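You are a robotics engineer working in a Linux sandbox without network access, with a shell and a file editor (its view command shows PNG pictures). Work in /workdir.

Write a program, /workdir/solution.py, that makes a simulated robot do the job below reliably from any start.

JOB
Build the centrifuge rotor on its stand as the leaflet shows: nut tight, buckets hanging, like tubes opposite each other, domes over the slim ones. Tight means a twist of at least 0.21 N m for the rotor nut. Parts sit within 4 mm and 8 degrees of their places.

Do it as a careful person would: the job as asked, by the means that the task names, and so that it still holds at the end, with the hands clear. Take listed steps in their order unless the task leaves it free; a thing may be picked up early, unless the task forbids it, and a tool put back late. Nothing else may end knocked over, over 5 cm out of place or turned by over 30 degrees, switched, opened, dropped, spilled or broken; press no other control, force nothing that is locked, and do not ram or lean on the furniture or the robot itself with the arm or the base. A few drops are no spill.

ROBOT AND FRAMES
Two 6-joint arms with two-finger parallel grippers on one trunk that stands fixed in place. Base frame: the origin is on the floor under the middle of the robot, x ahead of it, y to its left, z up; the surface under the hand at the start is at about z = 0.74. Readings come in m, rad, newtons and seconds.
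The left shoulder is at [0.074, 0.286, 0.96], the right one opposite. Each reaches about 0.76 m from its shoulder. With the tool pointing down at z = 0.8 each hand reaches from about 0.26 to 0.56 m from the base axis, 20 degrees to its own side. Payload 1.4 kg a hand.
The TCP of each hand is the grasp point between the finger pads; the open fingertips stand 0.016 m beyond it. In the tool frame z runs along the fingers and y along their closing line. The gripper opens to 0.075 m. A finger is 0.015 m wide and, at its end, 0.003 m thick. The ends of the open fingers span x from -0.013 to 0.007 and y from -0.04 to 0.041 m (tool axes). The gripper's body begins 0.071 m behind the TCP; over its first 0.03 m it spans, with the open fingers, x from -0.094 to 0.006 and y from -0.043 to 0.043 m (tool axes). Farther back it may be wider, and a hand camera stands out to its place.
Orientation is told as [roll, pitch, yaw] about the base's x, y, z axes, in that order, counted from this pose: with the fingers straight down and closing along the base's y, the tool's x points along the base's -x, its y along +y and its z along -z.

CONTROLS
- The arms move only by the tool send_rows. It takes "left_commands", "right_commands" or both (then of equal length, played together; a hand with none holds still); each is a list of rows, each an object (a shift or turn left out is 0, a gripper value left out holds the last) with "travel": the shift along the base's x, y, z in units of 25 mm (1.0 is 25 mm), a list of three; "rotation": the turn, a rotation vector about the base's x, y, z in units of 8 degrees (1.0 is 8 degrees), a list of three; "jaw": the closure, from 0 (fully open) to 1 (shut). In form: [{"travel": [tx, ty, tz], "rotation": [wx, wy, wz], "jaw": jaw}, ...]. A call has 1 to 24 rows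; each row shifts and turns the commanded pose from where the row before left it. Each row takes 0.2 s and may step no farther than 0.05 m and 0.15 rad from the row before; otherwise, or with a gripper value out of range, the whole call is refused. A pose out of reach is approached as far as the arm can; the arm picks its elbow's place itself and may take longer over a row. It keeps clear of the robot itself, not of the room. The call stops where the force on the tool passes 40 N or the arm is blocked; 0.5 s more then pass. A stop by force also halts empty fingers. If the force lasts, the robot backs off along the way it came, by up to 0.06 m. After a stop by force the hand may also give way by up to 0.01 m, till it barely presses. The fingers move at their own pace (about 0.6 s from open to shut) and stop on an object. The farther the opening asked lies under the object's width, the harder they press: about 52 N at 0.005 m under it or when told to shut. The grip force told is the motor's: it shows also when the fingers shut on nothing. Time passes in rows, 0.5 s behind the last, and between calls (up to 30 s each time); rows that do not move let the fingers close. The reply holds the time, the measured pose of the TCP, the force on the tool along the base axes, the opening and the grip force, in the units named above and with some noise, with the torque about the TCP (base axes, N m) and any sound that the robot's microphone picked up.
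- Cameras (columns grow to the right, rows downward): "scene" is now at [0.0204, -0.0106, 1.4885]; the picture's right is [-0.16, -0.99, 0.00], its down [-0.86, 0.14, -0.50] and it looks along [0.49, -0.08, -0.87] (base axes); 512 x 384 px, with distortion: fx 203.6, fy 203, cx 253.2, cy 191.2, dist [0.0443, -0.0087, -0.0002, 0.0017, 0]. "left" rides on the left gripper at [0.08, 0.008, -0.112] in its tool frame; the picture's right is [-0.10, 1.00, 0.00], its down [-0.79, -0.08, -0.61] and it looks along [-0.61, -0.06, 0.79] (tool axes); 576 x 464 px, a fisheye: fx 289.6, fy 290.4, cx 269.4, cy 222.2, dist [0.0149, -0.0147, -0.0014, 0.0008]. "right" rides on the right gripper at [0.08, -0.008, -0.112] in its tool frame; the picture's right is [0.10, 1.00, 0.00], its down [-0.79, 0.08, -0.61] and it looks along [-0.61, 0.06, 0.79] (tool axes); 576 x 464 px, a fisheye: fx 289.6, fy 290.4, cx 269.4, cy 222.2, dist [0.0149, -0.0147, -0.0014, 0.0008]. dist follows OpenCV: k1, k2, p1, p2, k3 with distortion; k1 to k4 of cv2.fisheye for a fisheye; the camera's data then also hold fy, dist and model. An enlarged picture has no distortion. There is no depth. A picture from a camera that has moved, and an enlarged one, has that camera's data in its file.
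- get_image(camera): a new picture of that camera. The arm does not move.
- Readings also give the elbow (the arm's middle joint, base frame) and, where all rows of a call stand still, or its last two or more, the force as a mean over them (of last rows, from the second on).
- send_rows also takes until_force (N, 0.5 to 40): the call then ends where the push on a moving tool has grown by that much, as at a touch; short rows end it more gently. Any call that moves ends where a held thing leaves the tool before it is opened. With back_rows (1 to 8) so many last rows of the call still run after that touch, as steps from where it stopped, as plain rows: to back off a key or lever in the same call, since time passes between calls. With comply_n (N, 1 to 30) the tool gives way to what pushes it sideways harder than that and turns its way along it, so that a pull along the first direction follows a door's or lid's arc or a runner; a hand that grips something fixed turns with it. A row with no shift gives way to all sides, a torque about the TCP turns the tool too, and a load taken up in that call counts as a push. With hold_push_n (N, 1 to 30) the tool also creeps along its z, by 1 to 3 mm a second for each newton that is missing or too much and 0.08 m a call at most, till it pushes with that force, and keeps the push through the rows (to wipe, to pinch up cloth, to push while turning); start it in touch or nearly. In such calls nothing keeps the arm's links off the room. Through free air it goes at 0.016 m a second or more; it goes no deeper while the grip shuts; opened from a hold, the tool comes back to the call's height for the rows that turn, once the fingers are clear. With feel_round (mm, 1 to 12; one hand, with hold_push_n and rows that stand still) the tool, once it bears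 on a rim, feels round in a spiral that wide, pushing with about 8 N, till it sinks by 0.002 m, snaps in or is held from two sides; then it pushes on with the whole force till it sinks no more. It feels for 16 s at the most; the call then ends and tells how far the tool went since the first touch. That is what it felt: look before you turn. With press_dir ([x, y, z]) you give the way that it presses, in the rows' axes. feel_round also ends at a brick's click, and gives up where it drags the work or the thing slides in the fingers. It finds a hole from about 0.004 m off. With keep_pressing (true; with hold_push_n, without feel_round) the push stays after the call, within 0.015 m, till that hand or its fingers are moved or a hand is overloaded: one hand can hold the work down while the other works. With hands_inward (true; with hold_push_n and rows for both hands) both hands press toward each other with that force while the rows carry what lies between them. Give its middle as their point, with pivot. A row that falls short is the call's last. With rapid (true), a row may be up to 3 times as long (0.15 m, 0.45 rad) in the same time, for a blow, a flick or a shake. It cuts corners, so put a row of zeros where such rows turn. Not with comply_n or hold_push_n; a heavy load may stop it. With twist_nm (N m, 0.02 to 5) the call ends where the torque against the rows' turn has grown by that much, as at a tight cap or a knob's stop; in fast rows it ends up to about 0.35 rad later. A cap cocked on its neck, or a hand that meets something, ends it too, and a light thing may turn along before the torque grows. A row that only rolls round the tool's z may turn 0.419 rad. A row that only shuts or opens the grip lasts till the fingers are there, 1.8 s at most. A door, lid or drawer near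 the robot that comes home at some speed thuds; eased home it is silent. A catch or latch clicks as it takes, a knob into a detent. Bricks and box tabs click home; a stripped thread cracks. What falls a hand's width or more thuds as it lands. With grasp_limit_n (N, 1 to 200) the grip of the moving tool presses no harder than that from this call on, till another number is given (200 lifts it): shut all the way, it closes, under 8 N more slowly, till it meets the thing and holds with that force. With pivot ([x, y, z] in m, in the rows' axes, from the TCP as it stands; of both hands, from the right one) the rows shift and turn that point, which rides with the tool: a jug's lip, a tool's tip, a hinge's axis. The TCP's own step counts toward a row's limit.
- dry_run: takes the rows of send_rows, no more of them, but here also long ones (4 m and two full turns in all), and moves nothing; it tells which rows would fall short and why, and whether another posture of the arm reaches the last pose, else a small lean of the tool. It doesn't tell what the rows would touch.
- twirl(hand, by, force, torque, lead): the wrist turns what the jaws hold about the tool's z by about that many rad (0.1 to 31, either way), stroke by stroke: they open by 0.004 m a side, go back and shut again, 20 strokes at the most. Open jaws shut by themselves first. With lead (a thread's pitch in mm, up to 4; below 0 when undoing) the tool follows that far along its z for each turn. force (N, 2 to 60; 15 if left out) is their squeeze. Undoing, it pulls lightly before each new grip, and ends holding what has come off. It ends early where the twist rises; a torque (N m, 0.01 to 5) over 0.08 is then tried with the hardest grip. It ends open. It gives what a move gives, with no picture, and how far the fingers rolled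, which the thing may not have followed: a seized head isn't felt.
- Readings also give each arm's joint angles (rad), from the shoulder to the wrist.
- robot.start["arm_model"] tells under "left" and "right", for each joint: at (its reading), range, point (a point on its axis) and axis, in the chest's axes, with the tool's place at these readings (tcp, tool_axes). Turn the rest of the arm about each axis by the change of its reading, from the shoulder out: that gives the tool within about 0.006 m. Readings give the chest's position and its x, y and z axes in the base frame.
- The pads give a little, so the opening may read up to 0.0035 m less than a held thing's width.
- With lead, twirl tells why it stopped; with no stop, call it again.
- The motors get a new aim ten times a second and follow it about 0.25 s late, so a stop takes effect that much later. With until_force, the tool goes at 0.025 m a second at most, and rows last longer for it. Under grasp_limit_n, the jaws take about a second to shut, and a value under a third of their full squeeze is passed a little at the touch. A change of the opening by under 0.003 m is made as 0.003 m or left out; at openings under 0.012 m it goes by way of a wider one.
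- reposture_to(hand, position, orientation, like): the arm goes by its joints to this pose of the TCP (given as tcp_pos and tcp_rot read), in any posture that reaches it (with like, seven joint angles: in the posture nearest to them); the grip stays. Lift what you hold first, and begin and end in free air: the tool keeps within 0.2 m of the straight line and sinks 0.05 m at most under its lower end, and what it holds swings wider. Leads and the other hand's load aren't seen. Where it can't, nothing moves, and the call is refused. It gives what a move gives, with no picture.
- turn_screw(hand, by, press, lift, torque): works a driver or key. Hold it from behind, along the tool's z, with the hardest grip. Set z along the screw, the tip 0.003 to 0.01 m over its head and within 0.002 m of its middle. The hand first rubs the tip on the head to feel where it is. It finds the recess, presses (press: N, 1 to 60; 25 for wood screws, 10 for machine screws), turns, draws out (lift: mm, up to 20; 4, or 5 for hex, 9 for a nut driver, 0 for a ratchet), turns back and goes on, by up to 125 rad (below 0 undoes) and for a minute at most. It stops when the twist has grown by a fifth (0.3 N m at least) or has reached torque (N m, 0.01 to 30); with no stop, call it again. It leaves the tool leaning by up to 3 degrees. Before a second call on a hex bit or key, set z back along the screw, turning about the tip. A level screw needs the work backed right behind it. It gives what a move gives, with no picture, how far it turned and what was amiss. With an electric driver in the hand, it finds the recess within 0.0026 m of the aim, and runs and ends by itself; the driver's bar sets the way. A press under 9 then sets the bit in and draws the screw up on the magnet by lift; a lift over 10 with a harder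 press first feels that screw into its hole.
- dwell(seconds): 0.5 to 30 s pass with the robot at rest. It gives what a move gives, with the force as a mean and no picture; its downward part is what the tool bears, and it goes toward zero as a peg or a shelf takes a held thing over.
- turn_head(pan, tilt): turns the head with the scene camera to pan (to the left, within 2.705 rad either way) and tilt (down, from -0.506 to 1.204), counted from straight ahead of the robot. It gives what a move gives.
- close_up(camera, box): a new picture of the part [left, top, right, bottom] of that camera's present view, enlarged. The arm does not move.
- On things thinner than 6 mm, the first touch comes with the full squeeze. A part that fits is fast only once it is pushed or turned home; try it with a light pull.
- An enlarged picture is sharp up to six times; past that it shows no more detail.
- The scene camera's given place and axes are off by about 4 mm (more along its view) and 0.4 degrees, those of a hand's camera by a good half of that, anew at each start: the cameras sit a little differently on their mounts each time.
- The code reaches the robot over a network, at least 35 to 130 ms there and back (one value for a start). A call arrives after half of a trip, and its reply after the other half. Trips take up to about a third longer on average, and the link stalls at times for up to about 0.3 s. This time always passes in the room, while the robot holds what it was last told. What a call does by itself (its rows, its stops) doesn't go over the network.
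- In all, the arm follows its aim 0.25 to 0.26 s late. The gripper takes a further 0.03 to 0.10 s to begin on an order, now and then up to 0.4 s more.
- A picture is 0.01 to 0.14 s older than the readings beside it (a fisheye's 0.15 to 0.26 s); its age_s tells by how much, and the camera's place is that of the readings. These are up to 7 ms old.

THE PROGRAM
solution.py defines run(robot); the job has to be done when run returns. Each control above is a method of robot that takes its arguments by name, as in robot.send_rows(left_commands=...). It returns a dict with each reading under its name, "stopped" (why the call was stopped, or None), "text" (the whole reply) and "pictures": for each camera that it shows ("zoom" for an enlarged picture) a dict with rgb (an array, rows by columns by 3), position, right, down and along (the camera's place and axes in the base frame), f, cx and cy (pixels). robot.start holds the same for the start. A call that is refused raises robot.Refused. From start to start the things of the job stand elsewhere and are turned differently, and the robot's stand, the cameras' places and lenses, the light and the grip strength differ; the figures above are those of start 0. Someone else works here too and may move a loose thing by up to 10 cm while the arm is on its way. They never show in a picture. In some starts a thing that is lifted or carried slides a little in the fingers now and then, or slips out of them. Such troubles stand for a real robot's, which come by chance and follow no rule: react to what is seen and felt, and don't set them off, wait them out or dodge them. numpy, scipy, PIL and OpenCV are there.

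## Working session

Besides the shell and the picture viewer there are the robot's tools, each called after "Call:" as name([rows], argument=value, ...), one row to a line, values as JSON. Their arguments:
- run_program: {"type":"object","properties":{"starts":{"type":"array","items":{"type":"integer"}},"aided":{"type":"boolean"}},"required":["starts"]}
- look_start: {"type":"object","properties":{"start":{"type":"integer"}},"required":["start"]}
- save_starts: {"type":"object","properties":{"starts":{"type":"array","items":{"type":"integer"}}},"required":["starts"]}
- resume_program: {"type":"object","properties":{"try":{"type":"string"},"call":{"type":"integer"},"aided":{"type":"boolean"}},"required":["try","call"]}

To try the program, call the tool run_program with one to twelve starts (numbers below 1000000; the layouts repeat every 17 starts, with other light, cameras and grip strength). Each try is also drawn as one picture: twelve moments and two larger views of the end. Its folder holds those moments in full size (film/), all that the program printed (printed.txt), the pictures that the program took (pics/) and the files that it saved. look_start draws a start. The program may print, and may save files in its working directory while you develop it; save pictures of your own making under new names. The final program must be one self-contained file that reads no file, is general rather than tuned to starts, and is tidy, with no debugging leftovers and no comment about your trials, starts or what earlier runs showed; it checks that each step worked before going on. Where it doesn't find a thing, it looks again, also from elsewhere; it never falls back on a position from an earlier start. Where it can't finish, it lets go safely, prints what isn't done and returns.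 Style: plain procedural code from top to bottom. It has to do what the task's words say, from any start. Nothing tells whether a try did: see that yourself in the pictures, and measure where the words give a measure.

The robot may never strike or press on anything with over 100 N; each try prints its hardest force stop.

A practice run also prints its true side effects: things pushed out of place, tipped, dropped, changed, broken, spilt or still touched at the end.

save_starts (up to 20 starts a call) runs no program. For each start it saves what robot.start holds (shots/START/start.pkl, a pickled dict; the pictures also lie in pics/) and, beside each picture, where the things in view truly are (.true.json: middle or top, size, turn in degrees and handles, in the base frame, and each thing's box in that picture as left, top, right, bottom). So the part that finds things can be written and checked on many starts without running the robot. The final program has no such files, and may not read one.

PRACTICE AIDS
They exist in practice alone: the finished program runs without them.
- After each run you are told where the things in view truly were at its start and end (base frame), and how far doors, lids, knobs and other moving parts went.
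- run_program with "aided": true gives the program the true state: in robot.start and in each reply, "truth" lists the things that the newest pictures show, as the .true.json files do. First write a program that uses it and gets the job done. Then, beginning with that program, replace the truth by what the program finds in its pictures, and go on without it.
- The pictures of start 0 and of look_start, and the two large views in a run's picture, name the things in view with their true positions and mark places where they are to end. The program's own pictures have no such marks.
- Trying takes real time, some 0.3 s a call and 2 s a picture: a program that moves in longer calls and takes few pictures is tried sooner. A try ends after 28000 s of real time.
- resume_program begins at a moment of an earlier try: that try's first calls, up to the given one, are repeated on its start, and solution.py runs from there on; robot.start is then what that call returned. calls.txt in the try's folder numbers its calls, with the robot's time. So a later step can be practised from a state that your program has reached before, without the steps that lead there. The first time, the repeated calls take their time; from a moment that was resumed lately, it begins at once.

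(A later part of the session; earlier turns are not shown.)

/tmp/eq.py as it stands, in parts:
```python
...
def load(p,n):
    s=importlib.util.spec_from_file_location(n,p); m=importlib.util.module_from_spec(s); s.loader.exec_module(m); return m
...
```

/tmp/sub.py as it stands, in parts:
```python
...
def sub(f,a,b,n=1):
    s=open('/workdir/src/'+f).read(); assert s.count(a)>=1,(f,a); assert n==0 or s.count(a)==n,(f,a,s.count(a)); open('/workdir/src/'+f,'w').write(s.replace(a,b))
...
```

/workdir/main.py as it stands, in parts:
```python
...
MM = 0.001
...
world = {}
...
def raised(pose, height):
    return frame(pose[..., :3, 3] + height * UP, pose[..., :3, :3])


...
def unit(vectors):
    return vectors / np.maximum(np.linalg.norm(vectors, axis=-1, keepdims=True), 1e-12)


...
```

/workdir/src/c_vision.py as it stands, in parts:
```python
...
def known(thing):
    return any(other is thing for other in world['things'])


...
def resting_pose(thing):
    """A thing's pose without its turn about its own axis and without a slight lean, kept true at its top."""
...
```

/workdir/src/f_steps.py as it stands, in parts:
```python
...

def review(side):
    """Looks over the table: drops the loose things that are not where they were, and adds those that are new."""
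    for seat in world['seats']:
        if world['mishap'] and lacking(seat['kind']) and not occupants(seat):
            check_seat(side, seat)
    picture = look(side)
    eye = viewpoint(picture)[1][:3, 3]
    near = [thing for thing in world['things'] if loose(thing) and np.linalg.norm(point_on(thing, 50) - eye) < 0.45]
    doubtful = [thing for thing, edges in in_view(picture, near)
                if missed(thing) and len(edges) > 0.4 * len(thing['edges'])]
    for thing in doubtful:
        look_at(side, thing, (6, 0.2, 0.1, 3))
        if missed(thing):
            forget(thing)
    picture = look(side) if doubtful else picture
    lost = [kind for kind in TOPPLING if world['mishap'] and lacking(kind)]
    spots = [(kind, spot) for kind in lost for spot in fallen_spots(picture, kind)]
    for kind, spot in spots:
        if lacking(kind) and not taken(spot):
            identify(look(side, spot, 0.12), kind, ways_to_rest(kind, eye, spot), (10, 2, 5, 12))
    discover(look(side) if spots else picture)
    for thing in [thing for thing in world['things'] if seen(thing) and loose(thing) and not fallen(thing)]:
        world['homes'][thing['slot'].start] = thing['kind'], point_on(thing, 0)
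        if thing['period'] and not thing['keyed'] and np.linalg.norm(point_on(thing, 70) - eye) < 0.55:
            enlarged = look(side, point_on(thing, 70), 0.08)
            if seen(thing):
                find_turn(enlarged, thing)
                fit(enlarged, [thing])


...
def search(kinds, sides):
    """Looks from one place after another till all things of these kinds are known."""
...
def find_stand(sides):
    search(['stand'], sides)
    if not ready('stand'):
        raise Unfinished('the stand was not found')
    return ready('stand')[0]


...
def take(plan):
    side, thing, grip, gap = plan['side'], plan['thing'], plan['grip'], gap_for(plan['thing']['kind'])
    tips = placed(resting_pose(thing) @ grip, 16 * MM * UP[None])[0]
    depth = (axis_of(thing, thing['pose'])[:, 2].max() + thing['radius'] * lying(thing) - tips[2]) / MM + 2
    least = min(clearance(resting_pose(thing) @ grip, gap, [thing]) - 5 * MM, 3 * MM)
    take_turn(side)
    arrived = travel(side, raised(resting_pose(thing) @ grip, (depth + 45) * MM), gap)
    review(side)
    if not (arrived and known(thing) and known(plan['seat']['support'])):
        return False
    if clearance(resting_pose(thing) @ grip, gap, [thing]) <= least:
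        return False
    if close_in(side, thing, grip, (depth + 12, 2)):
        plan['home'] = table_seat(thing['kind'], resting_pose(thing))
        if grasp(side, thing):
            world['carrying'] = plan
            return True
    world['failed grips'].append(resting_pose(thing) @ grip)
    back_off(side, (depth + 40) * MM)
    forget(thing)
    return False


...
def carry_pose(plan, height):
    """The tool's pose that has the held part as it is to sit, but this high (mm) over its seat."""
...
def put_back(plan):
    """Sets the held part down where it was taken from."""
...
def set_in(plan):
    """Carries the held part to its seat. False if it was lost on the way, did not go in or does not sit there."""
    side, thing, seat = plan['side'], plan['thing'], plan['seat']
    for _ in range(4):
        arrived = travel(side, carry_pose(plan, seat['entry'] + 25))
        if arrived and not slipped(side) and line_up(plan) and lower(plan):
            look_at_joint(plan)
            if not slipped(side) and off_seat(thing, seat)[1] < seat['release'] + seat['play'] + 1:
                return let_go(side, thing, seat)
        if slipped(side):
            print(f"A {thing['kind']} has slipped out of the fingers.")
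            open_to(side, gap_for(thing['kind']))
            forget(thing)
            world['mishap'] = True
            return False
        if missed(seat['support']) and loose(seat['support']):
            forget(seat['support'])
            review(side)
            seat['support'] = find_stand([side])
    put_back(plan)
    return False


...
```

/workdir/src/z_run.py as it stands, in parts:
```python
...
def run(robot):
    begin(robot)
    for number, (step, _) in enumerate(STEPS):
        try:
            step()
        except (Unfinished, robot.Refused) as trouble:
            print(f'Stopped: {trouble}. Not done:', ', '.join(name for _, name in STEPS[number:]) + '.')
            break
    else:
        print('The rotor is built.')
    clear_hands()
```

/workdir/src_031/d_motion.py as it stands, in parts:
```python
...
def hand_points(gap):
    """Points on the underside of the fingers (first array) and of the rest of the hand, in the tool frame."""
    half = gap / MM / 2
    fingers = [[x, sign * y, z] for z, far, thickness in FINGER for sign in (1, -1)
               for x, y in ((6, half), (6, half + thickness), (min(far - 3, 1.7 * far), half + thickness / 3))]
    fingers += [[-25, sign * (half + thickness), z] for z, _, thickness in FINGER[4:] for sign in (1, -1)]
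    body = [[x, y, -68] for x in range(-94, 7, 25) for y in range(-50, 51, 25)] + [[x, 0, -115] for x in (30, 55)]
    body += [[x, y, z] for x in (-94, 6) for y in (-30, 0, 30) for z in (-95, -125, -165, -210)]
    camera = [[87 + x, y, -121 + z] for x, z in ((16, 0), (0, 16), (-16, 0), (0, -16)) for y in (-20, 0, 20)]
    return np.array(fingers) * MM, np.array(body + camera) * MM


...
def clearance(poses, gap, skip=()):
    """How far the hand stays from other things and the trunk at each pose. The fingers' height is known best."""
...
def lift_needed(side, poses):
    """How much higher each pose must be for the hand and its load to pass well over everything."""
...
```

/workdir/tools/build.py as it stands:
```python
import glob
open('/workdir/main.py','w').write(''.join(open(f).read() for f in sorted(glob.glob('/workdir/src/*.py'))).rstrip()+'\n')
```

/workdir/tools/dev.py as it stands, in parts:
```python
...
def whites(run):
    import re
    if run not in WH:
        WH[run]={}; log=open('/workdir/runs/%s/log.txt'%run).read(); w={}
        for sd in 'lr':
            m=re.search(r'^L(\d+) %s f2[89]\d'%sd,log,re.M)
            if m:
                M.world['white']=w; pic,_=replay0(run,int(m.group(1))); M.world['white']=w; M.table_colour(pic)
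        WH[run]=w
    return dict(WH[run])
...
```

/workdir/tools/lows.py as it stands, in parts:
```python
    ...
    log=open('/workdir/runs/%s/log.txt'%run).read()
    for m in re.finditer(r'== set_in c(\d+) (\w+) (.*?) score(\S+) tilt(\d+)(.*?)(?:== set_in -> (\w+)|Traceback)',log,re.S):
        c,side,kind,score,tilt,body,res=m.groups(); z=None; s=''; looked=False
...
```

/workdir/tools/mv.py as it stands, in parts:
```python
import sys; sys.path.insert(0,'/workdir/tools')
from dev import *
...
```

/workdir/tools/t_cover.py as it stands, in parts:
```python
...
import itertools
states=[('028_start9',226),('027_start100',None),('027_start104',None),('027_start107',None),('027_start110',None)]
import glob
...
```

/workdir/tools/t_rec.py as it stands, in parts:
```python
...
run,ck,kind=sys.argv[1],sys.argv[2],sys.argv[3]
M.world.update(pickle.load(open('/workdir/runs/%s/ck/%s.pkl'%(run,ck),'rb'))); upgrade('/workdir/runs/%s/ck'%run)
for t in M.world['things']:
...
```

```bash
cd /workdir && cat > /tmp/e4.py <<'EOF'
exec(open('/tmp/sub.py').read().split('# ---- base')[0])
B='b_shapes.py'; C='c_vision.py'; D='d_motion.py'; E='e_plan.py'; F='f_steps.py'; Z='z_run.py'
sub(D,"""    return np.array(fingers) * MM, np.array(body + camera) * MM
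""","""    wrist = [-44, 0, -166] + 65 * unit(np.mgrid[-1:2, -1:2, -1:1].reshape(3, -1).T)
    return np.array(fingers) * MM, np.vstack([body, camera, wrist]) * MM
""")
sub(F,"""    review(side)
    if not (arrived and known(thing)""","""    review(side)
    if not arrived:
        world['failed grips'].append(resting_pose(thing) @ grip)
    if not (arrived and known(thing)""")
sub(F,"""            seat['support'] = find_stand([side])
    put_back(plan)
""","""            seat['support'] = find_stand([side])
    world['failed grips'].append(carry_pose(plan, 0))
    put_back(plan)
""")
sub(Z,"except (Unfinished, robot.Refused) as trouble:","except Exception as trouble:")
EOF
python /tmp/e4.py && python tools/build.py && cat tools/t_rec.py && ls runs/031_start210/ck | sort -n | tr '\n' ' ' && python tools/t_rec.py 031_start210 291 "yellow adapter"
cat > /tmp/t3.py <<'EOF'
# does the wrist sphere change normal plans?
import sys; sys.path.insert(0,'/workdir/tools')
from dev import *
import glob,re
hp=M.hand_points
def old(g): a,b=hp(g); return a,b[:-18]
for run in ('031_start200','031_start202','031_start209','027_start104','027_start107'):
    log=open('/workdir/runs/%s/log.txt'%run).read()
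    for m in re.finditer(r'== take c(\d+) (\w+) (.*?) score(\S+)(.*)',log):
        if 'LYING' in m.group(5): continue
        M.world.update(pickle.load(open('/workdir/runs/%s/ck/%s.pkl'%(run,m.group(1)),'rb'))); M.world.setdefault('failed grips',[]); p=M.world['carrying']
        try: nxt=re.search(r'== set_in c(\d+)',log[m.end():]).group(1)
        except: continue
        M.world.update(pickle.load(open('/workdir/runs/%s/ck/%s.pkl'%(run,nxt),'rb'))); M.world.setdefault('failed grips',[]); p=M.world['carrying']
        goal=M.carry_pose(p,0); r=[]
        for f in (old,hp):
            M.hand_points=f; r.append((M.clearance(goal,.06,[p['thing']]),M.lift_needed(p['side'],M.raised(goal,.1)[None])[0]))
        M.hand_points=hp
        if abs(np.subtract(*r)).max()>1e-4: print(run,m.group(1),m.group(3),np.array(r)*1e3)
print('done')
EOF
python /tmp/t3.py
```

```text
from dev import *
import sys,resource
run,ck,kind=sys.argv[1],sys.argv[2],sys.argv[3]
M.world.update(pickle.load(open('/workdir/runs/%s/ck/%s.pkl'%(run,ck),'rb'))); upgrade('/workdir/runs/%s/ck'%run)
for t in M.world['things']:
    t.update(M.SHAPES[t['kind']])
    if t['hand'] and t['kind']!='fingers': M.forget(t)
for t in M.of_kind(kind):
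    if M.lacking(kind): break
    if M.loose(t): M.forget(t)
rng=np.random.default_rng(int(sys.argv[4]) if len(sys.argv)>4 else 0); P=M.SHAPES[kind]; n=0
def desc(side,T):
    h=M.heading_of(T); x=M.turned(-h)@T[:3,2]; return 'tilt%4d head%5d'%(np.degrees(np.arctan2(x[0],-x[2])),np.degrees(M.wrapped(h-M.outward(side,T[:3,3]))))
while n<14:
    mid=np.array([rng.uniform(.38,.62),rng.uniform(-.3,-.05) if kind!='bucket' else rng.uniform(-.05,.25),M.TABLE+P['radius']]); psi=rng.uniform(-np.pi,np.pi)
    pose=M.frame(mid,M.turned(psi)@M.ON_ITS_SIDE)@M.frame(-P['height']/2*M.UP)
    if M.gaps(M.placed(pose,np.outer([0,.5,1],M.UP)*P['height']),M.columns()[:-1])[0].min()<P['radius']: continue
    n+=1; th=M.add_thing(kind,pose,(1,1,1,1)); out='%s psi%5d:'%(mid[:2],np.degrees(psi))
    for k in range(3):
        t0=time.time(); p=M.plan_move(M.plan_recovery,th); side=p['side']; A=M.resting_pose(th)@p['grip']; goal=M.frame(M.seat_pose(p['seat'])[:3,3],p['seat']['lean']); B=goal@p['grip']
        cl=M.clearance(A,M.gap_for(kind),[th]); ra=M.posture(side,A)[2]
        th.update(hand=side,pose=np.linalg.inv(p['grip'])); B=M.carry_pose(p,0)
        w=M.way_between(side,A,M.raised(B,.029)); need=w[:,2,3]+M.lift_needed(side,w); hs=[min(need[:k+2].max(),need[max(k-1,0):].max()) for k in range(len(w))]
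        path=np.array([M.raised(q,h-q[2,3]) for q,h in zip(w,hs)])
        out+='\n      %s s%5.2f take %s cl%3d r%5.2f -> %s at %s put %s  path room %.2f top %.3f %.1fs'%(side[0],p['score'],desc(side,A),cl*1e3,ra,'UP ' if goal[2,2]>.5 else 'lay',goal[:2,3],desc(side,B),M.posture(side,path)[2].min(),max(hs),time.time()-t0)
        th.update(hand=None,pose=goal)
        if goal[2,2]>.5: break
    print(out); M.forget(th)
print(resource.getrusage(0).ru_maxrss/1024)
0.pkl 19.pkl 28.pkl 52.pkl 63.pkl 78.pkl 87.pkl 118.pkl 128.pkl 149.pkl 158.pkl 178.pkl 188.pkl 209.pkl 218.pkl 238.pkl 246.pkl 266.pkl 278.pkl 291.pkl 300.pkl 352.pkl 361.pkl 415.pkl 426.pkl 473.pkl 483.pkl 497.pkl 511.pkl 532.pkl 542.pkl 560.pkl 568.pkl 588.pkl 600.pkl 705.pkl 721.pkl 830.pkl 849.pkl 953.pkl [ 0.45 -0.19] psi -169:
      r s 1.00 take tilt  47 head   -5 cl 21 r 0.50 -> UP  at [ 0.45 -0.24] put tilt -42 head  -98  path room 0.48 top 0.940 4.5s
[ 0.62 -0.13] psi   54:
      r s-0.13 take tilt  31 head   39 cl  0 r 0.37 -> lay at [ 0.31 -0.41] put tilt  31 head   67  path room 0.10 top 0.918 5.9s
      r s 1.00 take tilt -23 head   53 cl 22 r 0.54 -> UP  at [ 0.35 -0.38] put tilt  65 head   61  path room 0.35 top 0.862 4.0s
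[ 0.4  -0.09] psi  103:
      r s 0.15 take tilt  25 head   67 cl  2 r 0.85 -> lay at [ 0.4  -0.26] put tilt  24 head   84  path room 0.50 top 0.907 6.5s
      r s 0.98 take tilt  23 head  -97 cl 20 r 0.24 -> UP  at [ 0.35 -0.38] put tilt -66 head -118  path room 0.24 top 0.900 4.0s
[ 0.41 -0.14] psi  153:
      r s 1.00 take tilt  39 head  -56 cl 16 r 0.83 -> UP  at [ 0.43 -0.23] put tilt -50 head -100  path room 0.56 top 0.908 4.3s
[ 0.56 -0.17] psi  154:
      r s-0.33 take tilt  23 head  -43 cl -4 r 0.68 -> lay at [ 0.5  -0.25] put tilt  24 head  -27  path room 0.38 top 0.912 6.3s
      r s 1.00 take tilt  39 head  -27 cl 18 r 0.69 -> UP  at [ 0.45 -0.24] put tilt -50 head -113  path room 0.47 top 0.903 4.3s
[ 0.46 -0.19] psi  167:
      r s 0.98 take tilt  40 head  -30 cl 15 r 0.69 -> UP  at [ 0.45 -0.24] put tilt -49 head -113  path room 0.47 top 0.936 4.8s
[ 0.38 -0.21] psi -151:
      r s 0.59 take tilt  25 head   13 cl  9 r 0.57 -> UP  at [ 0.46 -0.27] put tilt -66 head  114  path room 0.35 top 0.939 4.6s
[ 0.39 -0.2 ] psi  -25:
      r s 0.40 take tilt   8 head  -37 cl 24 r 0.96 -> lay at [ 0.3  -0.15] put tilt   8 head  -61  path room 0.75 top 0.850 4.7s
      r s 1.00 take tilt -23 head  -59 cl 16 r 0.60 -> UP  at [ 0.34 -0.18] put tilt  66 head  -68  path room 0.24 top 0.901 5.0s
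[ 0.45 -0.23] psi  130:
      r s 0.99 take tilt  23 head  -64 cl 14 r 0.88 -> UP  at [ 0.46 -0.27] put tilt -65 head  114  path room -0.15 top 0.951 4.7s
[ 0.4  -0.18] psi   87:
      r s 0.40 take tilt   0 head -108 cl 21 r 0.29 -> lay at [ 0.41 -0.24] put tilt   0 head  -72  path room 0.29 top 0.901 4.4s
      r s 1.00 take tilt  39 head  -85 cl 18 r 0.29 -> UP  at [ 0.41 -0.23] put tilt -50 head -100  path room 0.29 top 0.865 4.2s
[ 0.42 -0.2 ] psi -157:
      r s 1.00 take tilt  23 head    8 cl 32 r 0.80 -> UP  at [ 0.45 -0.26] put tilt -65 head  112  path room 0.35 top 0.943 4.9s
[ 0.59 -0.18] psi  148:
      r s-0.34 take tilt -31 head  132 cl-27 r-0.12 -> lay at [ 0.47 -0.35] put tilt -31 head  114  path room -0.12 top 0.911 7.9s
      r s 1.00 take tilt  48 head  -65 cl 19 r 0.68 -> UP  at [ 0.44 -0.3 ] put tilt -42 head -104  path room 0.64 top 0.866 4.9s
[ 0.4  -0.28] psi  132:
      r s 0.40 take tilt  15 head  -50 cl 15 r 1.02 -> lay at [ 0.46 -0.29] put tilt  16 head  -68  path room 0.84 top 0.846 4.4s
      r s 1.00 take tilt  23 head  -74 cl 26 r 0.68 -> UP  at [ 0.35 -0.38] put tilt -66 head -118  path room 0.36 top 0.902 4.5s
[ 0.57 -0.18] psi  175:
      r s-0.22 take tilt  15 head  -18 cl -3 r 0.50 -> lay at [ 0.5  -0.24] put tilt  16 head  -10  path room 0.24 top 0.913 6.7s
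      r s 1.00 take tilt  39 head  -10 cl 18 r 0.61 -> UP  at [ 0.45 -0.24] put tilt -50 head -113  path room 0.47 top 0.918 4.4s
150.19140625
done
```

```bash
cd /workdir && cp -r src src_032 && python tools/build.py && awk 'length>120' src/*.py | head; wc -l main.py; df -h /workdir | tail -1; ls runs | tail -20; cat tools/wrap_all.py
```

```text
            if not thing['hand'] and not fallen(thing) and off_seat(thing, seat)[0] < 25 and off_seat(thing, seat)[1] > -15]
1840 main.py
/dev/vda        252G   41G   41G  50% /
028_start4
028_start5
028_start6
028_start7
028_start8
028_start9
029_start10
030_start0
031_start200
031_start201
031_start202
031_start203
031_start204
031_start205
031_start206
031_start207
031_start208
031_start209
031_start210
031_start211
import sys; sys.path.insert(0,'/workdir/tools')
from hook import *
import resource,traceback
def run(robot):
    install(robot)
    try:
        for step,_ in M.STEPS:
            checkpoint(); log('#### '+step.__name__); step()
        print('DONE')
    except Exception as e:
        log(traceback.format_exc()); print('FAIL',step.__name__,repr(e))
    checkpoint(); M.clear_hands(); compare(); log('rss %d cpu %.0f'%(resource.getrusage(0).ru_maxrss/1024,time.process_time()))
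```

```bash
cd /workdir && sed -n 1,420p main.py
```

```text
"""Builds the swing-out rotor on its stand, guided by the two hand cameras."""
import time

import cv2
import numpy as np
from scipy.linalg import block_diag
from scipy.spatial.transform import Rotation

MM = 0.001
DEG = np.pi / 180
TABLE = 0.74
UP = np.array([0.0, 0.0, 1.0])
FINGERS_DOWN = np.diag([-1.0, 1.0, -1.0])
ON_ITS_SIDE = np.array([[0.0, 0, 1], [0, 1, 0], [-1, 0, 0]])  # the axes of a part that lies with its top along x
SIGN = {'left': 1, 'right': -1}
OVERHEAD = 0.022  # room kept over things on the way
TIGHT = 0.38  # N m on the nut: well over what is asked, well under what turns the stand
MATCH = 0.45  # share of a thing's edges that a picture must show for the thing to count as seen

# The robot, its last readings, the things it knows of and their joint covariance.
world = {}


# ---------------------------------------------------------------- poses

def rotation(vector):
    return Rotation.from_rotvec(vector).as_matrix()


def frame(position, axes=np.eye(3)):
    """A 4 x 4 pose, or a stack of them."""
    position, axes = np.asarray(position, float), np.asarray(axes)
    pose = np.zeros(np.broadcast_shapes(position.shape[:-1], axes.shape[:-2]) + (4, 4))
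    pose[..., :3, :3], pose[..., :3, 3], pose[..., 3, 3] = axes, position, 1
    return pose


def turned(angle):
    return rotation(np.multiply.outer(angle, UP))


def tool_axes(tilt, heading):
    """Fingers leaning from straight down toward the heading, closing on a level line."""
    return turned(heading) @ rotation(np.multiply.outer(tilt, [0, -1, 0])) @ FINGERS_DOWN


def nudged(pose, twist):
    """The pose shifted by twist[:3] and turned about its own origin by twist[3:]."""
    return frame(pose[:3, 3] + twist[:3], rotation(twist[3:]) @ pose[:3, :3])


def twist_between(start, goal):
    turn = Rotation.from_matrix(goal[:3, :3] @ start[:3, :3].T).as_rotvec()
    return np.r_[goal[:3, 3] - start[:3, 3], turn]


def raised(pose, height):
    return frame(pose[..., :3, 3] + height * UP, pose[..., :3, :3])


def placed(pose, points):
    return points @ np.swapaxes(pose[..., :3, :3], -1, -2) + pose[..., None, :3, 3]


def yaw_of(pose):
    return np.arctan2(pose[1, 0] - pose[0, 1], pose[0, 0] + pose[1, 1])


def heading_of(pose):
    """The heading of a tool pose, told by its closing line."""
    return np.arctan2(-pose[0, 1], pose[1, 1])


def unit(vectors):
    return vectors / np.maximum(np.linalg.norm(vectors, axis=-1, keepdims=True), 1e-12)


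def wrapped(angle, period=2 * np.pi):
    return (angle + period / 2) % period - period / 2


# ---------------------------------------------------------------- the arms

def outward(side, point):
    return np.arctan2(point[1] - 0.3 * SIGN[side], point[0] - 0.06)


def distance_from(side, pose):
    return np.hypot(pose[0, 3] - 0.06, pose[1, 3] - 0.3 * SIGN[side])


def posture(side, pose):
    """Points and axes of the six joints at a tool pose, and the room left to the arm's limits (about rad)."""
    upper, fore = 0.264, 0.2523
    base = np.array([0.06, 0.3 * SIGN[side], 0.96])
    along = pose[..., :3, 2]
    wrist = pose[..., :3, 3] - 0.044 * pose[..., :3, 0] - 0.1663 * along
    out = unit((wrist - base) * [1, 1, 0])
    across = np.cross(UP, out)
    sideways = (along * across).sum(-1)
    drop = unit(along - sideways[..., None] * across)
    shoulder, knuckle = base + 0.02 * out, wrist - 0.074 * drop
    far, high = ((knuckle - shoulder) * out).sum(-1), (knuckle - shoulder)[..., 2]
    span = np.hypot(far, high)
    bend = np.arccos(np.clip((span ** 2 - upper ** 2 - fore ** 2) / (2 * upper * fore), -1, 1))
    lean = np.arctan2(far, high) - np.arctan2(fore * np.sin(bend), upper + fore * np.cos(bend))
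    elbow = shoulder + upper * (np.sin(lean)[..., None] * out + np.cos(lean)[..., None] * UP)
    pitch = np.arctan2((drop * out).sum(-1), drop[..., 2]) % (2 * np.pi) - lean - bend - 0.2402
    swing = np.cross(across, drop)
    roll = np.arccos(np.clip((swing * pose[..., :3, 0]).sum(-1), -1, 1))
    camera = pose[..., :3, 3] + 0.087 * pose[..., :3, 0] - 0.121 * along
    off_trunk = np.maximum(camera[..., 0] - 0.177, camera[..., 2] - 0.878)
    room = np.min([8 * (0.51 - span), 15 * off_trunk, 2.9 - bend, 1.53 + lean, 1.53 - abs(pitch),
                   1.5 - np.arcsin(np.minimum(abs(sideways), 1)), 2.05 - roll], axis=0)
    return [base, shoulder, elbow, knuckle, wrist, wrist], [UP, across, across, across, swing, along], room


# Spread of what parts the true tool from its readings: joint offsets, sag under gravity, shift and
# turn of the arm's base, of the tool, and a rest that belongs to the present posture alone.
ARM_SPREAD = np.r_[np.array([1, 1, 1, 3, 1.5, 2]) * DEG, [0.025] * 3,
                   np.repeat([20 * MM, 0.4 * DEG, 3 * MM, 0.5 * DEG, 1.0 * MM, 0.15 * DEG], 3)]
ARM_SIZE = len(ARM_SPREAD)
ARM_SLOT = {'left': slice(0, ARM_SIZE), 'right': slice(ARM_SIZE, 2 * ARM_SIZE)}


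def error_basis(side, reading):
    """How each of an arm's error terms moves the tool at this reading (6 x ARM_SIZE)."""
    points, axes, _ = posture(side, reading)
    turns = np.array([np.r_[np.cross(axis, reading[:3, 3] - point), axis]
                      for point, axis in zip(points + points[:1] * 3, axes + list(np.eye(3)))]).T
    sag = -turns[:, 1:4] * turns[2, 1:4]
    return np.hstack([turns[:, :6], sag, np.eye(6, 3), turns[:, 6:], np.kron(np.eye(2), reading[:3, :3]), np.eye(6)])


def arm_covariance(side):
    """Before any picture: the error terms may be large, but together they shift the tool by little."""
    cov = np.diag(ARM_SPREAD ** 2)
    shift = error_basis(side, frame([0.38, 0.2 * SIGN[side], 0.92], tool_axes(0.3, 0)))[:3]
    return cov - cov @ shift.T @ np.linalg.solve(shift @ cov @ shift.T + (7 * MM) ** 2 * np.eye(3), shift @ cov)


def true_pose(side, reading):
    return nudged(reading, error_basis(side, reading) @ world['errors'][ARM_SLOT[side]])


def reading_for(side, pose):
    """The reading at which the tool truly has this pose."""
    reading = pose
    for _ in range(4):
        reading = nudged(reading, twist_between(true_pose(side, reading), pose))
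    return reading


def note(reply):
    world['reply'] = reply
    for side in SIGN:
        axes = Rotation.from_euler('xyz', reply[side + '_tcp_rot']).as_matrix() @ FINGERS_DOWN
        world['reading'][side] = frame(reply[side + '_tcp_pos'] + axes @ world['bias'][side], axes)


def tool_now(side):
    return true_pose(side, world['reading'][side])


def opening(side):
    return world['reply'][side + '_grip_width']


# ---------------------------------------------------------------- shapes of the parts (mm, from the foot's middle)

def line(start, end, gap=3.5):
    """Points on a straight edge, each followed by its direction."""
    start, end = np.array(start, float), np.array(end, float)
    count = max(2, round(np.linalg.norm(end - start) / gap))
    share = 0.06 + 0.88 * (np.arange(count) + 0.5) / count
    return np.c_[(start + share[:, None] * (end - start)) * MM, np.tile(unit(end - start), (count, 1))]


def ring(radius, height, gap=3.5):
    angle = np.linspace(0, 2 * np.pi, max(12, round(2 * np.pi * radius / gap)), endpoint=False)
    x, y = np.cos(angle), np.sin(angle)
    return np.c_[radius * MM * x, radius * MM * y, height * MM + 0 * x, -y, x, 0 * x]


def outline(eye, radius, foot, top, gap=3.5):
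    """The two sides of an upright cylinder as the eye sees them."""
    sides = [np.zeros((0, 6))]
    for sign in (1, -1) if np.hypot(*eye[:2]) > 1.3 * radius * MM else ():
        angle = np.arctan2(eye[1], eye[0]) + sign * np.arccos(radius * MM / np.hypot(*eye[:2]))
        rim = radius * np.array([np.cos(angle), np.sin(angle), 0])
        sides.append(line(rim + foot * UP, rim + top * UP, gap))
    return np.vstack(sides)


def moved(pose, edges):
    return np.c_[placed(pose, edges[:, :3]), edges[:, 3:] @ pose[:3, :3].T]


def copies(edges, matrices):
    return np.vstack([moved(frame([0, 0, 0], matrix), np.vstack(edges)) for matrix in matrices])


def patch(toward, sideways, heights):
    """Points (toward the camera, sideways, up) where a part is tried for its colour."""
    return np.array([[x, y, z] for x in toward for y in sideways for z in heights]) * MM


def shape(radius, height, edges, walls, boxes=(), keys=(), period=0, marks=(), clear=None, pins=(), below=None):
    """walls: upright cylinders (radius, foot, top). boxes: pairs of opposite corners. pins: poses of trunnion pins.

    keys are the edges that tell the part's turn, which repeats with the period.
    below are the edges that are seen from under the foot.
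    marks pair a colour with points that have it; the clear points do not have the first of these colours.
    """
    return dict(radius=radius * MM, height=height * MM, edges=np.vstack(edges), walls=np.reshape(walls, (-1, 3)) * MM,
                boxes=np.sort(np.reshape(boxes, (-1, 2, 3)), axis=1) * MM, keys=np.reshape(keys, (-1, 6)),
                period=period, marks=marks, clear=clear, pins=pins, below=np.vstack(below or edges))


QUARTERS = [turned(k * np.pi / 2) for k in range(4)]
EIGHTHS = QUARTERS + [quarter @ np.diag([1, -1, 1]) for quarter in QUARTERS]


def stand_shape():
    square = [line([8, 8, 85], [8, 8, 109.5], 2), line([8, -8, 109.5], [8, 8, 109.5], 2),
              line([8, -8, 84.8], [8, 8, 84.8], 2), line([6, -6, 112.7], [6, 6, 112.7], 2)]
    return shape(59.5, 129, [ring(59.5, 0.3, 6), ring(59.5, 19.2, 6), ring(17.9, 19.5), ring(17.8, 84.7)],
                 [(59.5, 0, 19.2), (17.9, 19.5, 84.7), (4, 113, 128.5)],
                 [[-8, -8, 85], [8, 8, 109.5], [-6, -6, 109.5], [6, 6, 112.7]], copies(square, QUARTERS), np.pi / 2,
                 [('teal', np.r_[patch([-12, 12], [-52, -40, 40, 52], [20]), patch([35, 50], [-20, 0, 20], [20])])],
                 np.r_[patch([0], [-70, 70], [10]), patch([70], [0], [0])])


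def yoke_shape():
    inner, outer, top = 28.1, 36.65, 17.7
    arm = []
    for y in (inner, outer):
        arm += [line([outer, y, top], [65.8, y, top], 6), line([outer, y, 0], [91.7, y, 0], 6),
                line([69.3, y, 7.8], [80.3, y, 7.8], 5),
                line([69.3, y, 7.8], [69.3, y, 14]), line([80.3, y, 7.8], [80.3, y, 14]),
                line([84, y, top], [91.7, y, top]), line([91.7, y, 0], [91.7, y, top], 6)]
    arm += [line([x, inner, z], [x, outer, z]) for x, z in ((91.7, top), (91.7, 0), (84, top), (65.8, top))]
    arm += [line([outer, 0, z], [outer, inner, z], 6) for z in (0, top)] + [line([8.3, 0, 29.8], [8.3, 8.3, 29.8])]
    blocks = np.array([[[start, inner, 0], [end, outer, z]] for start, end, z in
                       ((outer, 66, top), (66, 69.3, 14), (69.3, 80.3, 7.8), (80.3, 84, 14), (84, 91.7, top))])
    boxes = np.vstack([[[[-outer, -outer, 0], [outer, outer, top]]]] + [blocks @ matrix.T for matrix in EIGHTHS])
    return shape(99, 30, [ring(20.9, 29.8)], [(20.9, top, 29.8)], boxes, copies(arm, EIGHTHS), np.pi / 2,
                 [('slate', np.r_[ring(34, 18, 12), ring(18, 30, 9)][:, :3])], ring(115, 0, 40)[:, :3])


def bucket_shape():
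    pins = [frame([0, 0, 67.75 * MM], rotation([turn, 0, 0])) for turn in (-np.pi / 2, np.pi / 2)]
    keys = np.vstack([moved(pin, np.r_[ring(4, 39, 1.3), ring(4.6, 26.9, 1.8), ring(8.8, 24.7, 3)]) for pin in pins])
    return shape(24.9, 87.8, [ring(24.9, 87.8, 5), ring(23, 87.8, 1.8), ring(23.7, 3.3, 3)],
                 [(24.9, 6, 87.8), (22, 0, 6)],
                 [[[-3.7, 22 * sign, 64], [3.7, 38.5 * sign, 71.5]] for sign in (1, -1)], keys, np.pi,
                 [('shade', ring(16, 88, 8)[:, :3]), ('grey', patch([22], [-14, 0, 14], [10, 30, 50]))],
                 ring(30, 88, 14)[:, :3], pins, below=[ring(24.9, 87.8, 5), ring(21, -0.1, 2.5)])


def adapter_shape(bore, colour):
    marks = np.r_[patch([15], [-15, 0, 15], [6, 30, 55, 80]), ring(19, 95, 15)[:, :3]]
    return shape(21.2, 94.7, [ring(21.25, 94.7), ring(bore, 94.7), ring(20.2, 0.5)], [(21.2, 3, 94.7)],
                 marks=[(colour, marks)],
                 clear=np.r_[patch([0], [-28, 28], [15, 80]), patch([30], [0], [0]), patch([-30], [0], [95])])


def tube_shape(cap, body, colour):
    return shape(cap, 117.3, [ring(cap, 117.3, 2.5), ring(cap, 106.6, 2.5)], [(cap, 106.6, 117.3), (body, 20, 106.6)],
                 marks=[(colour, np.r_[ring(0.6 * cap, 117), ring(0.6 * cap, 111)][:, :3]),
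                        ('orange', patch([22], [-25, -12, 0, 12, 25], [30, 50]))],
                 clear=np.r_[patch([0], [-cap - 6, cap + 6], [113]), patch([body], [0], [85, 95]),
                             patch([-cap - 8], [0], [120])])


def nut_shape():
    return shape(15.4, 18.9, [ring(15.45, 18.9, 2), ring(15.4, 4.7, 2), ring(4.2, 18.9, 2)], [(15.35, 4.7, 18.9)],
                 marks=[('red', ring(11, 17)[:, :3])], clear=ring(25, 11, 12)[:, :3])


def dome_shape():
    return shape(28.6, 60.2, [ring(28.6, 1.2), ring(28.6, 8.3), ring(25.5, 55.8, 8), ring(21.9, 60.2)],
                 [(28.6, 1, 8.3), (25.5, 8.3, 56)],
                 marks=[('smoke', np.r_[ring(18, 58, 9)[:, :3], patch([18], [-14, 0, 14], [20, 35])])],
                 clear=np.r_[patch([0], [-33, 33], [20, 50]), patch([36], [0], [0]), patch([-34], [0], [58])])


# A finger from the tip back: tool z, tool x of the edge away from the camera, thickness.
FINGER = np.array([[16, -4.5, 2.5], [0, -17, 4.9], [-10, -23, 6.8], [-20, -30, 10], [-30, -36, 14.5],
                   [-40, -43, 18.6], [-50, -53, 23.5]])


def fingers_shape():
    """The outline of the wide-open fingers as their own camera sees it, in the tool frame."""
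    inner = [[x, 37.5, z] for z, x, _ in FINGER[:6]]
    outer = [[6, 37.5 + thickness, z] for z, _, thickness in FINGER[:6]]
    edges = [line(a, b, 2) for path in (inner, outer) for a, b in zip(path, path[1:])]
    return shape(0, 0, [copies(edges, EIGHTHS[::4])], [])


SHAPES = {'fingers': fingers_shape(), 'stand': stand_shape(), 'yoke': yoke_shape(), 'nut': nut_shape(),
          'bucket': bucket_shape(), 'dome': dome_shape(),
          'yellow adapter': adapter_shape(10.25, 'yellow'), 'blue adapter': adapter_shape(16.4, 'blue'),
          'slim tube': tube_shape(10.7, 7.9, 'yellow'), 'wide tube': tube_shape(17.05, 13.85, 'blue')}
COUNTS = {'stand': 1, 'blue adapter': 2, 'yellow adapter': 2, 'yoke': 1, 'dome': 2, 'nut': 1, 'bucket': 4,
          'wide tube': 2, 'slim tube': 2}
TOPPLING = ['blue adapter', 'yellow adapter', 'dome', 'bucket', 'wide tube', 'slim tube']  # these may come to lie down

# Least and most (brightness, red over green, blue over green), as logarithms against the table's own colour.
COLOURS = {'teal': ((-2, -0.7, 0.08), (0.3, -0.29, 0.29)), 'blue': ((-2.5, -1, 0.26), (0.2, -0.12, 1)),
           'yellow': ((-2, 0.03, -2.5), (0.4, 0.27, -0.38)), 'red': ((-2, 0.45, -0.22), (0.3, 2.5, 0.3)),
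           'orange': ((-2, 0.3, -1.2), (0.2, 0.95, -0.24)),
           'slate': ((-1.6, -0.11, 0.055), (-0.15, 0.01, 0.24)), 'smoke': ((-1.2, -0.28, 0.05), (0.1, -0.1, 0.22)),
           'shade': ((-2.5, -0.11, 0.035), (-0.3, 0.03, 0.22)), 'grey': ((-0.9, -0.06, -0.04), (-0.03, 0.03, 0.05))}


# ---------------------------------------------------------------- what is known of the things

def add_thing(kind, pose, spread, hand=None):
    """Starts to track a thing. Its pose is in the base frame, or in the tool's while a hand has it."""
    size = len(world['cov'])
    world['cov'] = np.pad(world['cov'], (0, 6))
    thing = dict(SHAPES[kind], kind=kind, slot=slice(size, size + 6), mounted=False, keyed=False)
    world['things'].append(thing)
    set_pose(thing, pose, spread, hand)
    return thing


def set_pose(thing, pose, spread, hand=None):
    """Forgets where a thing was, and expects it within the spread of this pose."""
    world['cov'][thing['slot']] = world['cov'][:, thing['slot']] = 0
    thing.update(pose=pose, hand=hand, match=None, doubt=np.zeros(6))
    doubt(thing, spread)


def doubt(thing, spread):
    """Allows for a thing having moved: (sideways, up, tilt, turn) in mm and degrees."""
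    sideways, up, tilt, turn = spread
    sigma = np.array([sideways * MM, sideways * MM, up * MM, tilt * DEG, tilt * DEG, turn * DEG])
    thing['doubt'] = np.hypot(thing['doubt'], sigma)
    world['cov'][thing['slot'], thing['slot']] += own_covariance(thing, sigma)


def own_covariance(thing, sigma):
    axes = np.kron(np.eye(2), thing['pose'][:3, :3] if thing['hand'] else np.eye(3))
    return axes * sigma ** 2 @ axes.T


def forget(thing):
    world['things'] = [other for other in world['things'] if other is not thing]


def known(thing):
    return any(other is thing for other in world['things'])


def of_kind(kind, mounted=None):
    return [thing for thing in world['things'] if thing['kind'] == kind and mounted in (None, thing['mounted'])]


def lacking(kind):
    return len(of_kind(kind)) < COUNTS[kind]


def loose(thing):
    return not thing['hand'] and not thing['mounted']


def fallen(thing):
    """Whether a thing lies on its side or stands on its head."""
    return not thing['hand'] and thing['pose'][2, 2] < 0.7


def lying(thing):
    return fallen(thing) and thing['pose'][2, 2] > -0.7


def snapshot():
    return world['errors'].copy(), world['cov'].copy(), [(thing, dict(thing)) for thing in world['things']]


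def restore(state):
    world.update(errors=state[0], cov=state[1], things=[thing for thing, _ in state[2]])
    for thing, contents in state[2]:
        thing.update(contents)


def pose_of(thing, tool):
    return tool @ thing['pose'] if thing['hand'] else thing['pose']


def loosen_arm(side, reading):
    """Lets the posture's own error fade as the arm moves on."""
    step = twist_between(world['looked from'][side], reading)
    kept = np.exp(-0.02 - np.linalg.norm(step[:3]) / 0.25 - np.linalg.norm(step[3:]) / 1.2) ** 0.5
    rest = np.arange(ARM_SLOT[side].stop - 6, ARM_SLOT[side].stop)
    world['errors'][rest] *= kept
    world['cov'][rest] *= kept
    world['cov'][:, rest] *= kept
    world['cov'][rest, rest] += (1 - kept ** 2) * ARM_SPREAD[-6:] ** 2
    world['looked from'][side] = reading
    for thing in world['things']:
        if not thing['hand']:
            world['cov'][thing['slot'], thing['slot']] += np.diag([1, 1, 0.1, 0, 0, 0]) * (1 - kept) * MM ** 2


# ---------------------------------------------------------------- pictures

def camera_pose(picture):
    axes = np.c_[picture['right'], picture['down'], picture['along']]
    return frame(picture['position'], Rotation.from_matrix(axes).as_matrix())


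def project(picture, camera, points):
    """Pixels of points; those behind the camera land far outside the picture."""
    x, y, z = np.moveaxis((points - camera[:3, 3]) @ camera[:3, :3], -1, 0)
    if 'dist' in picture:
        radius = np.maximum(np.hypot(x, y), 1e-9)
        angle = np.arctan2(radius, z)
        scale = angle * np.polyval(np.r_[picture['dist'][::-1], 1], np.minimum(angle, 1.2) ** 2) / radius
```

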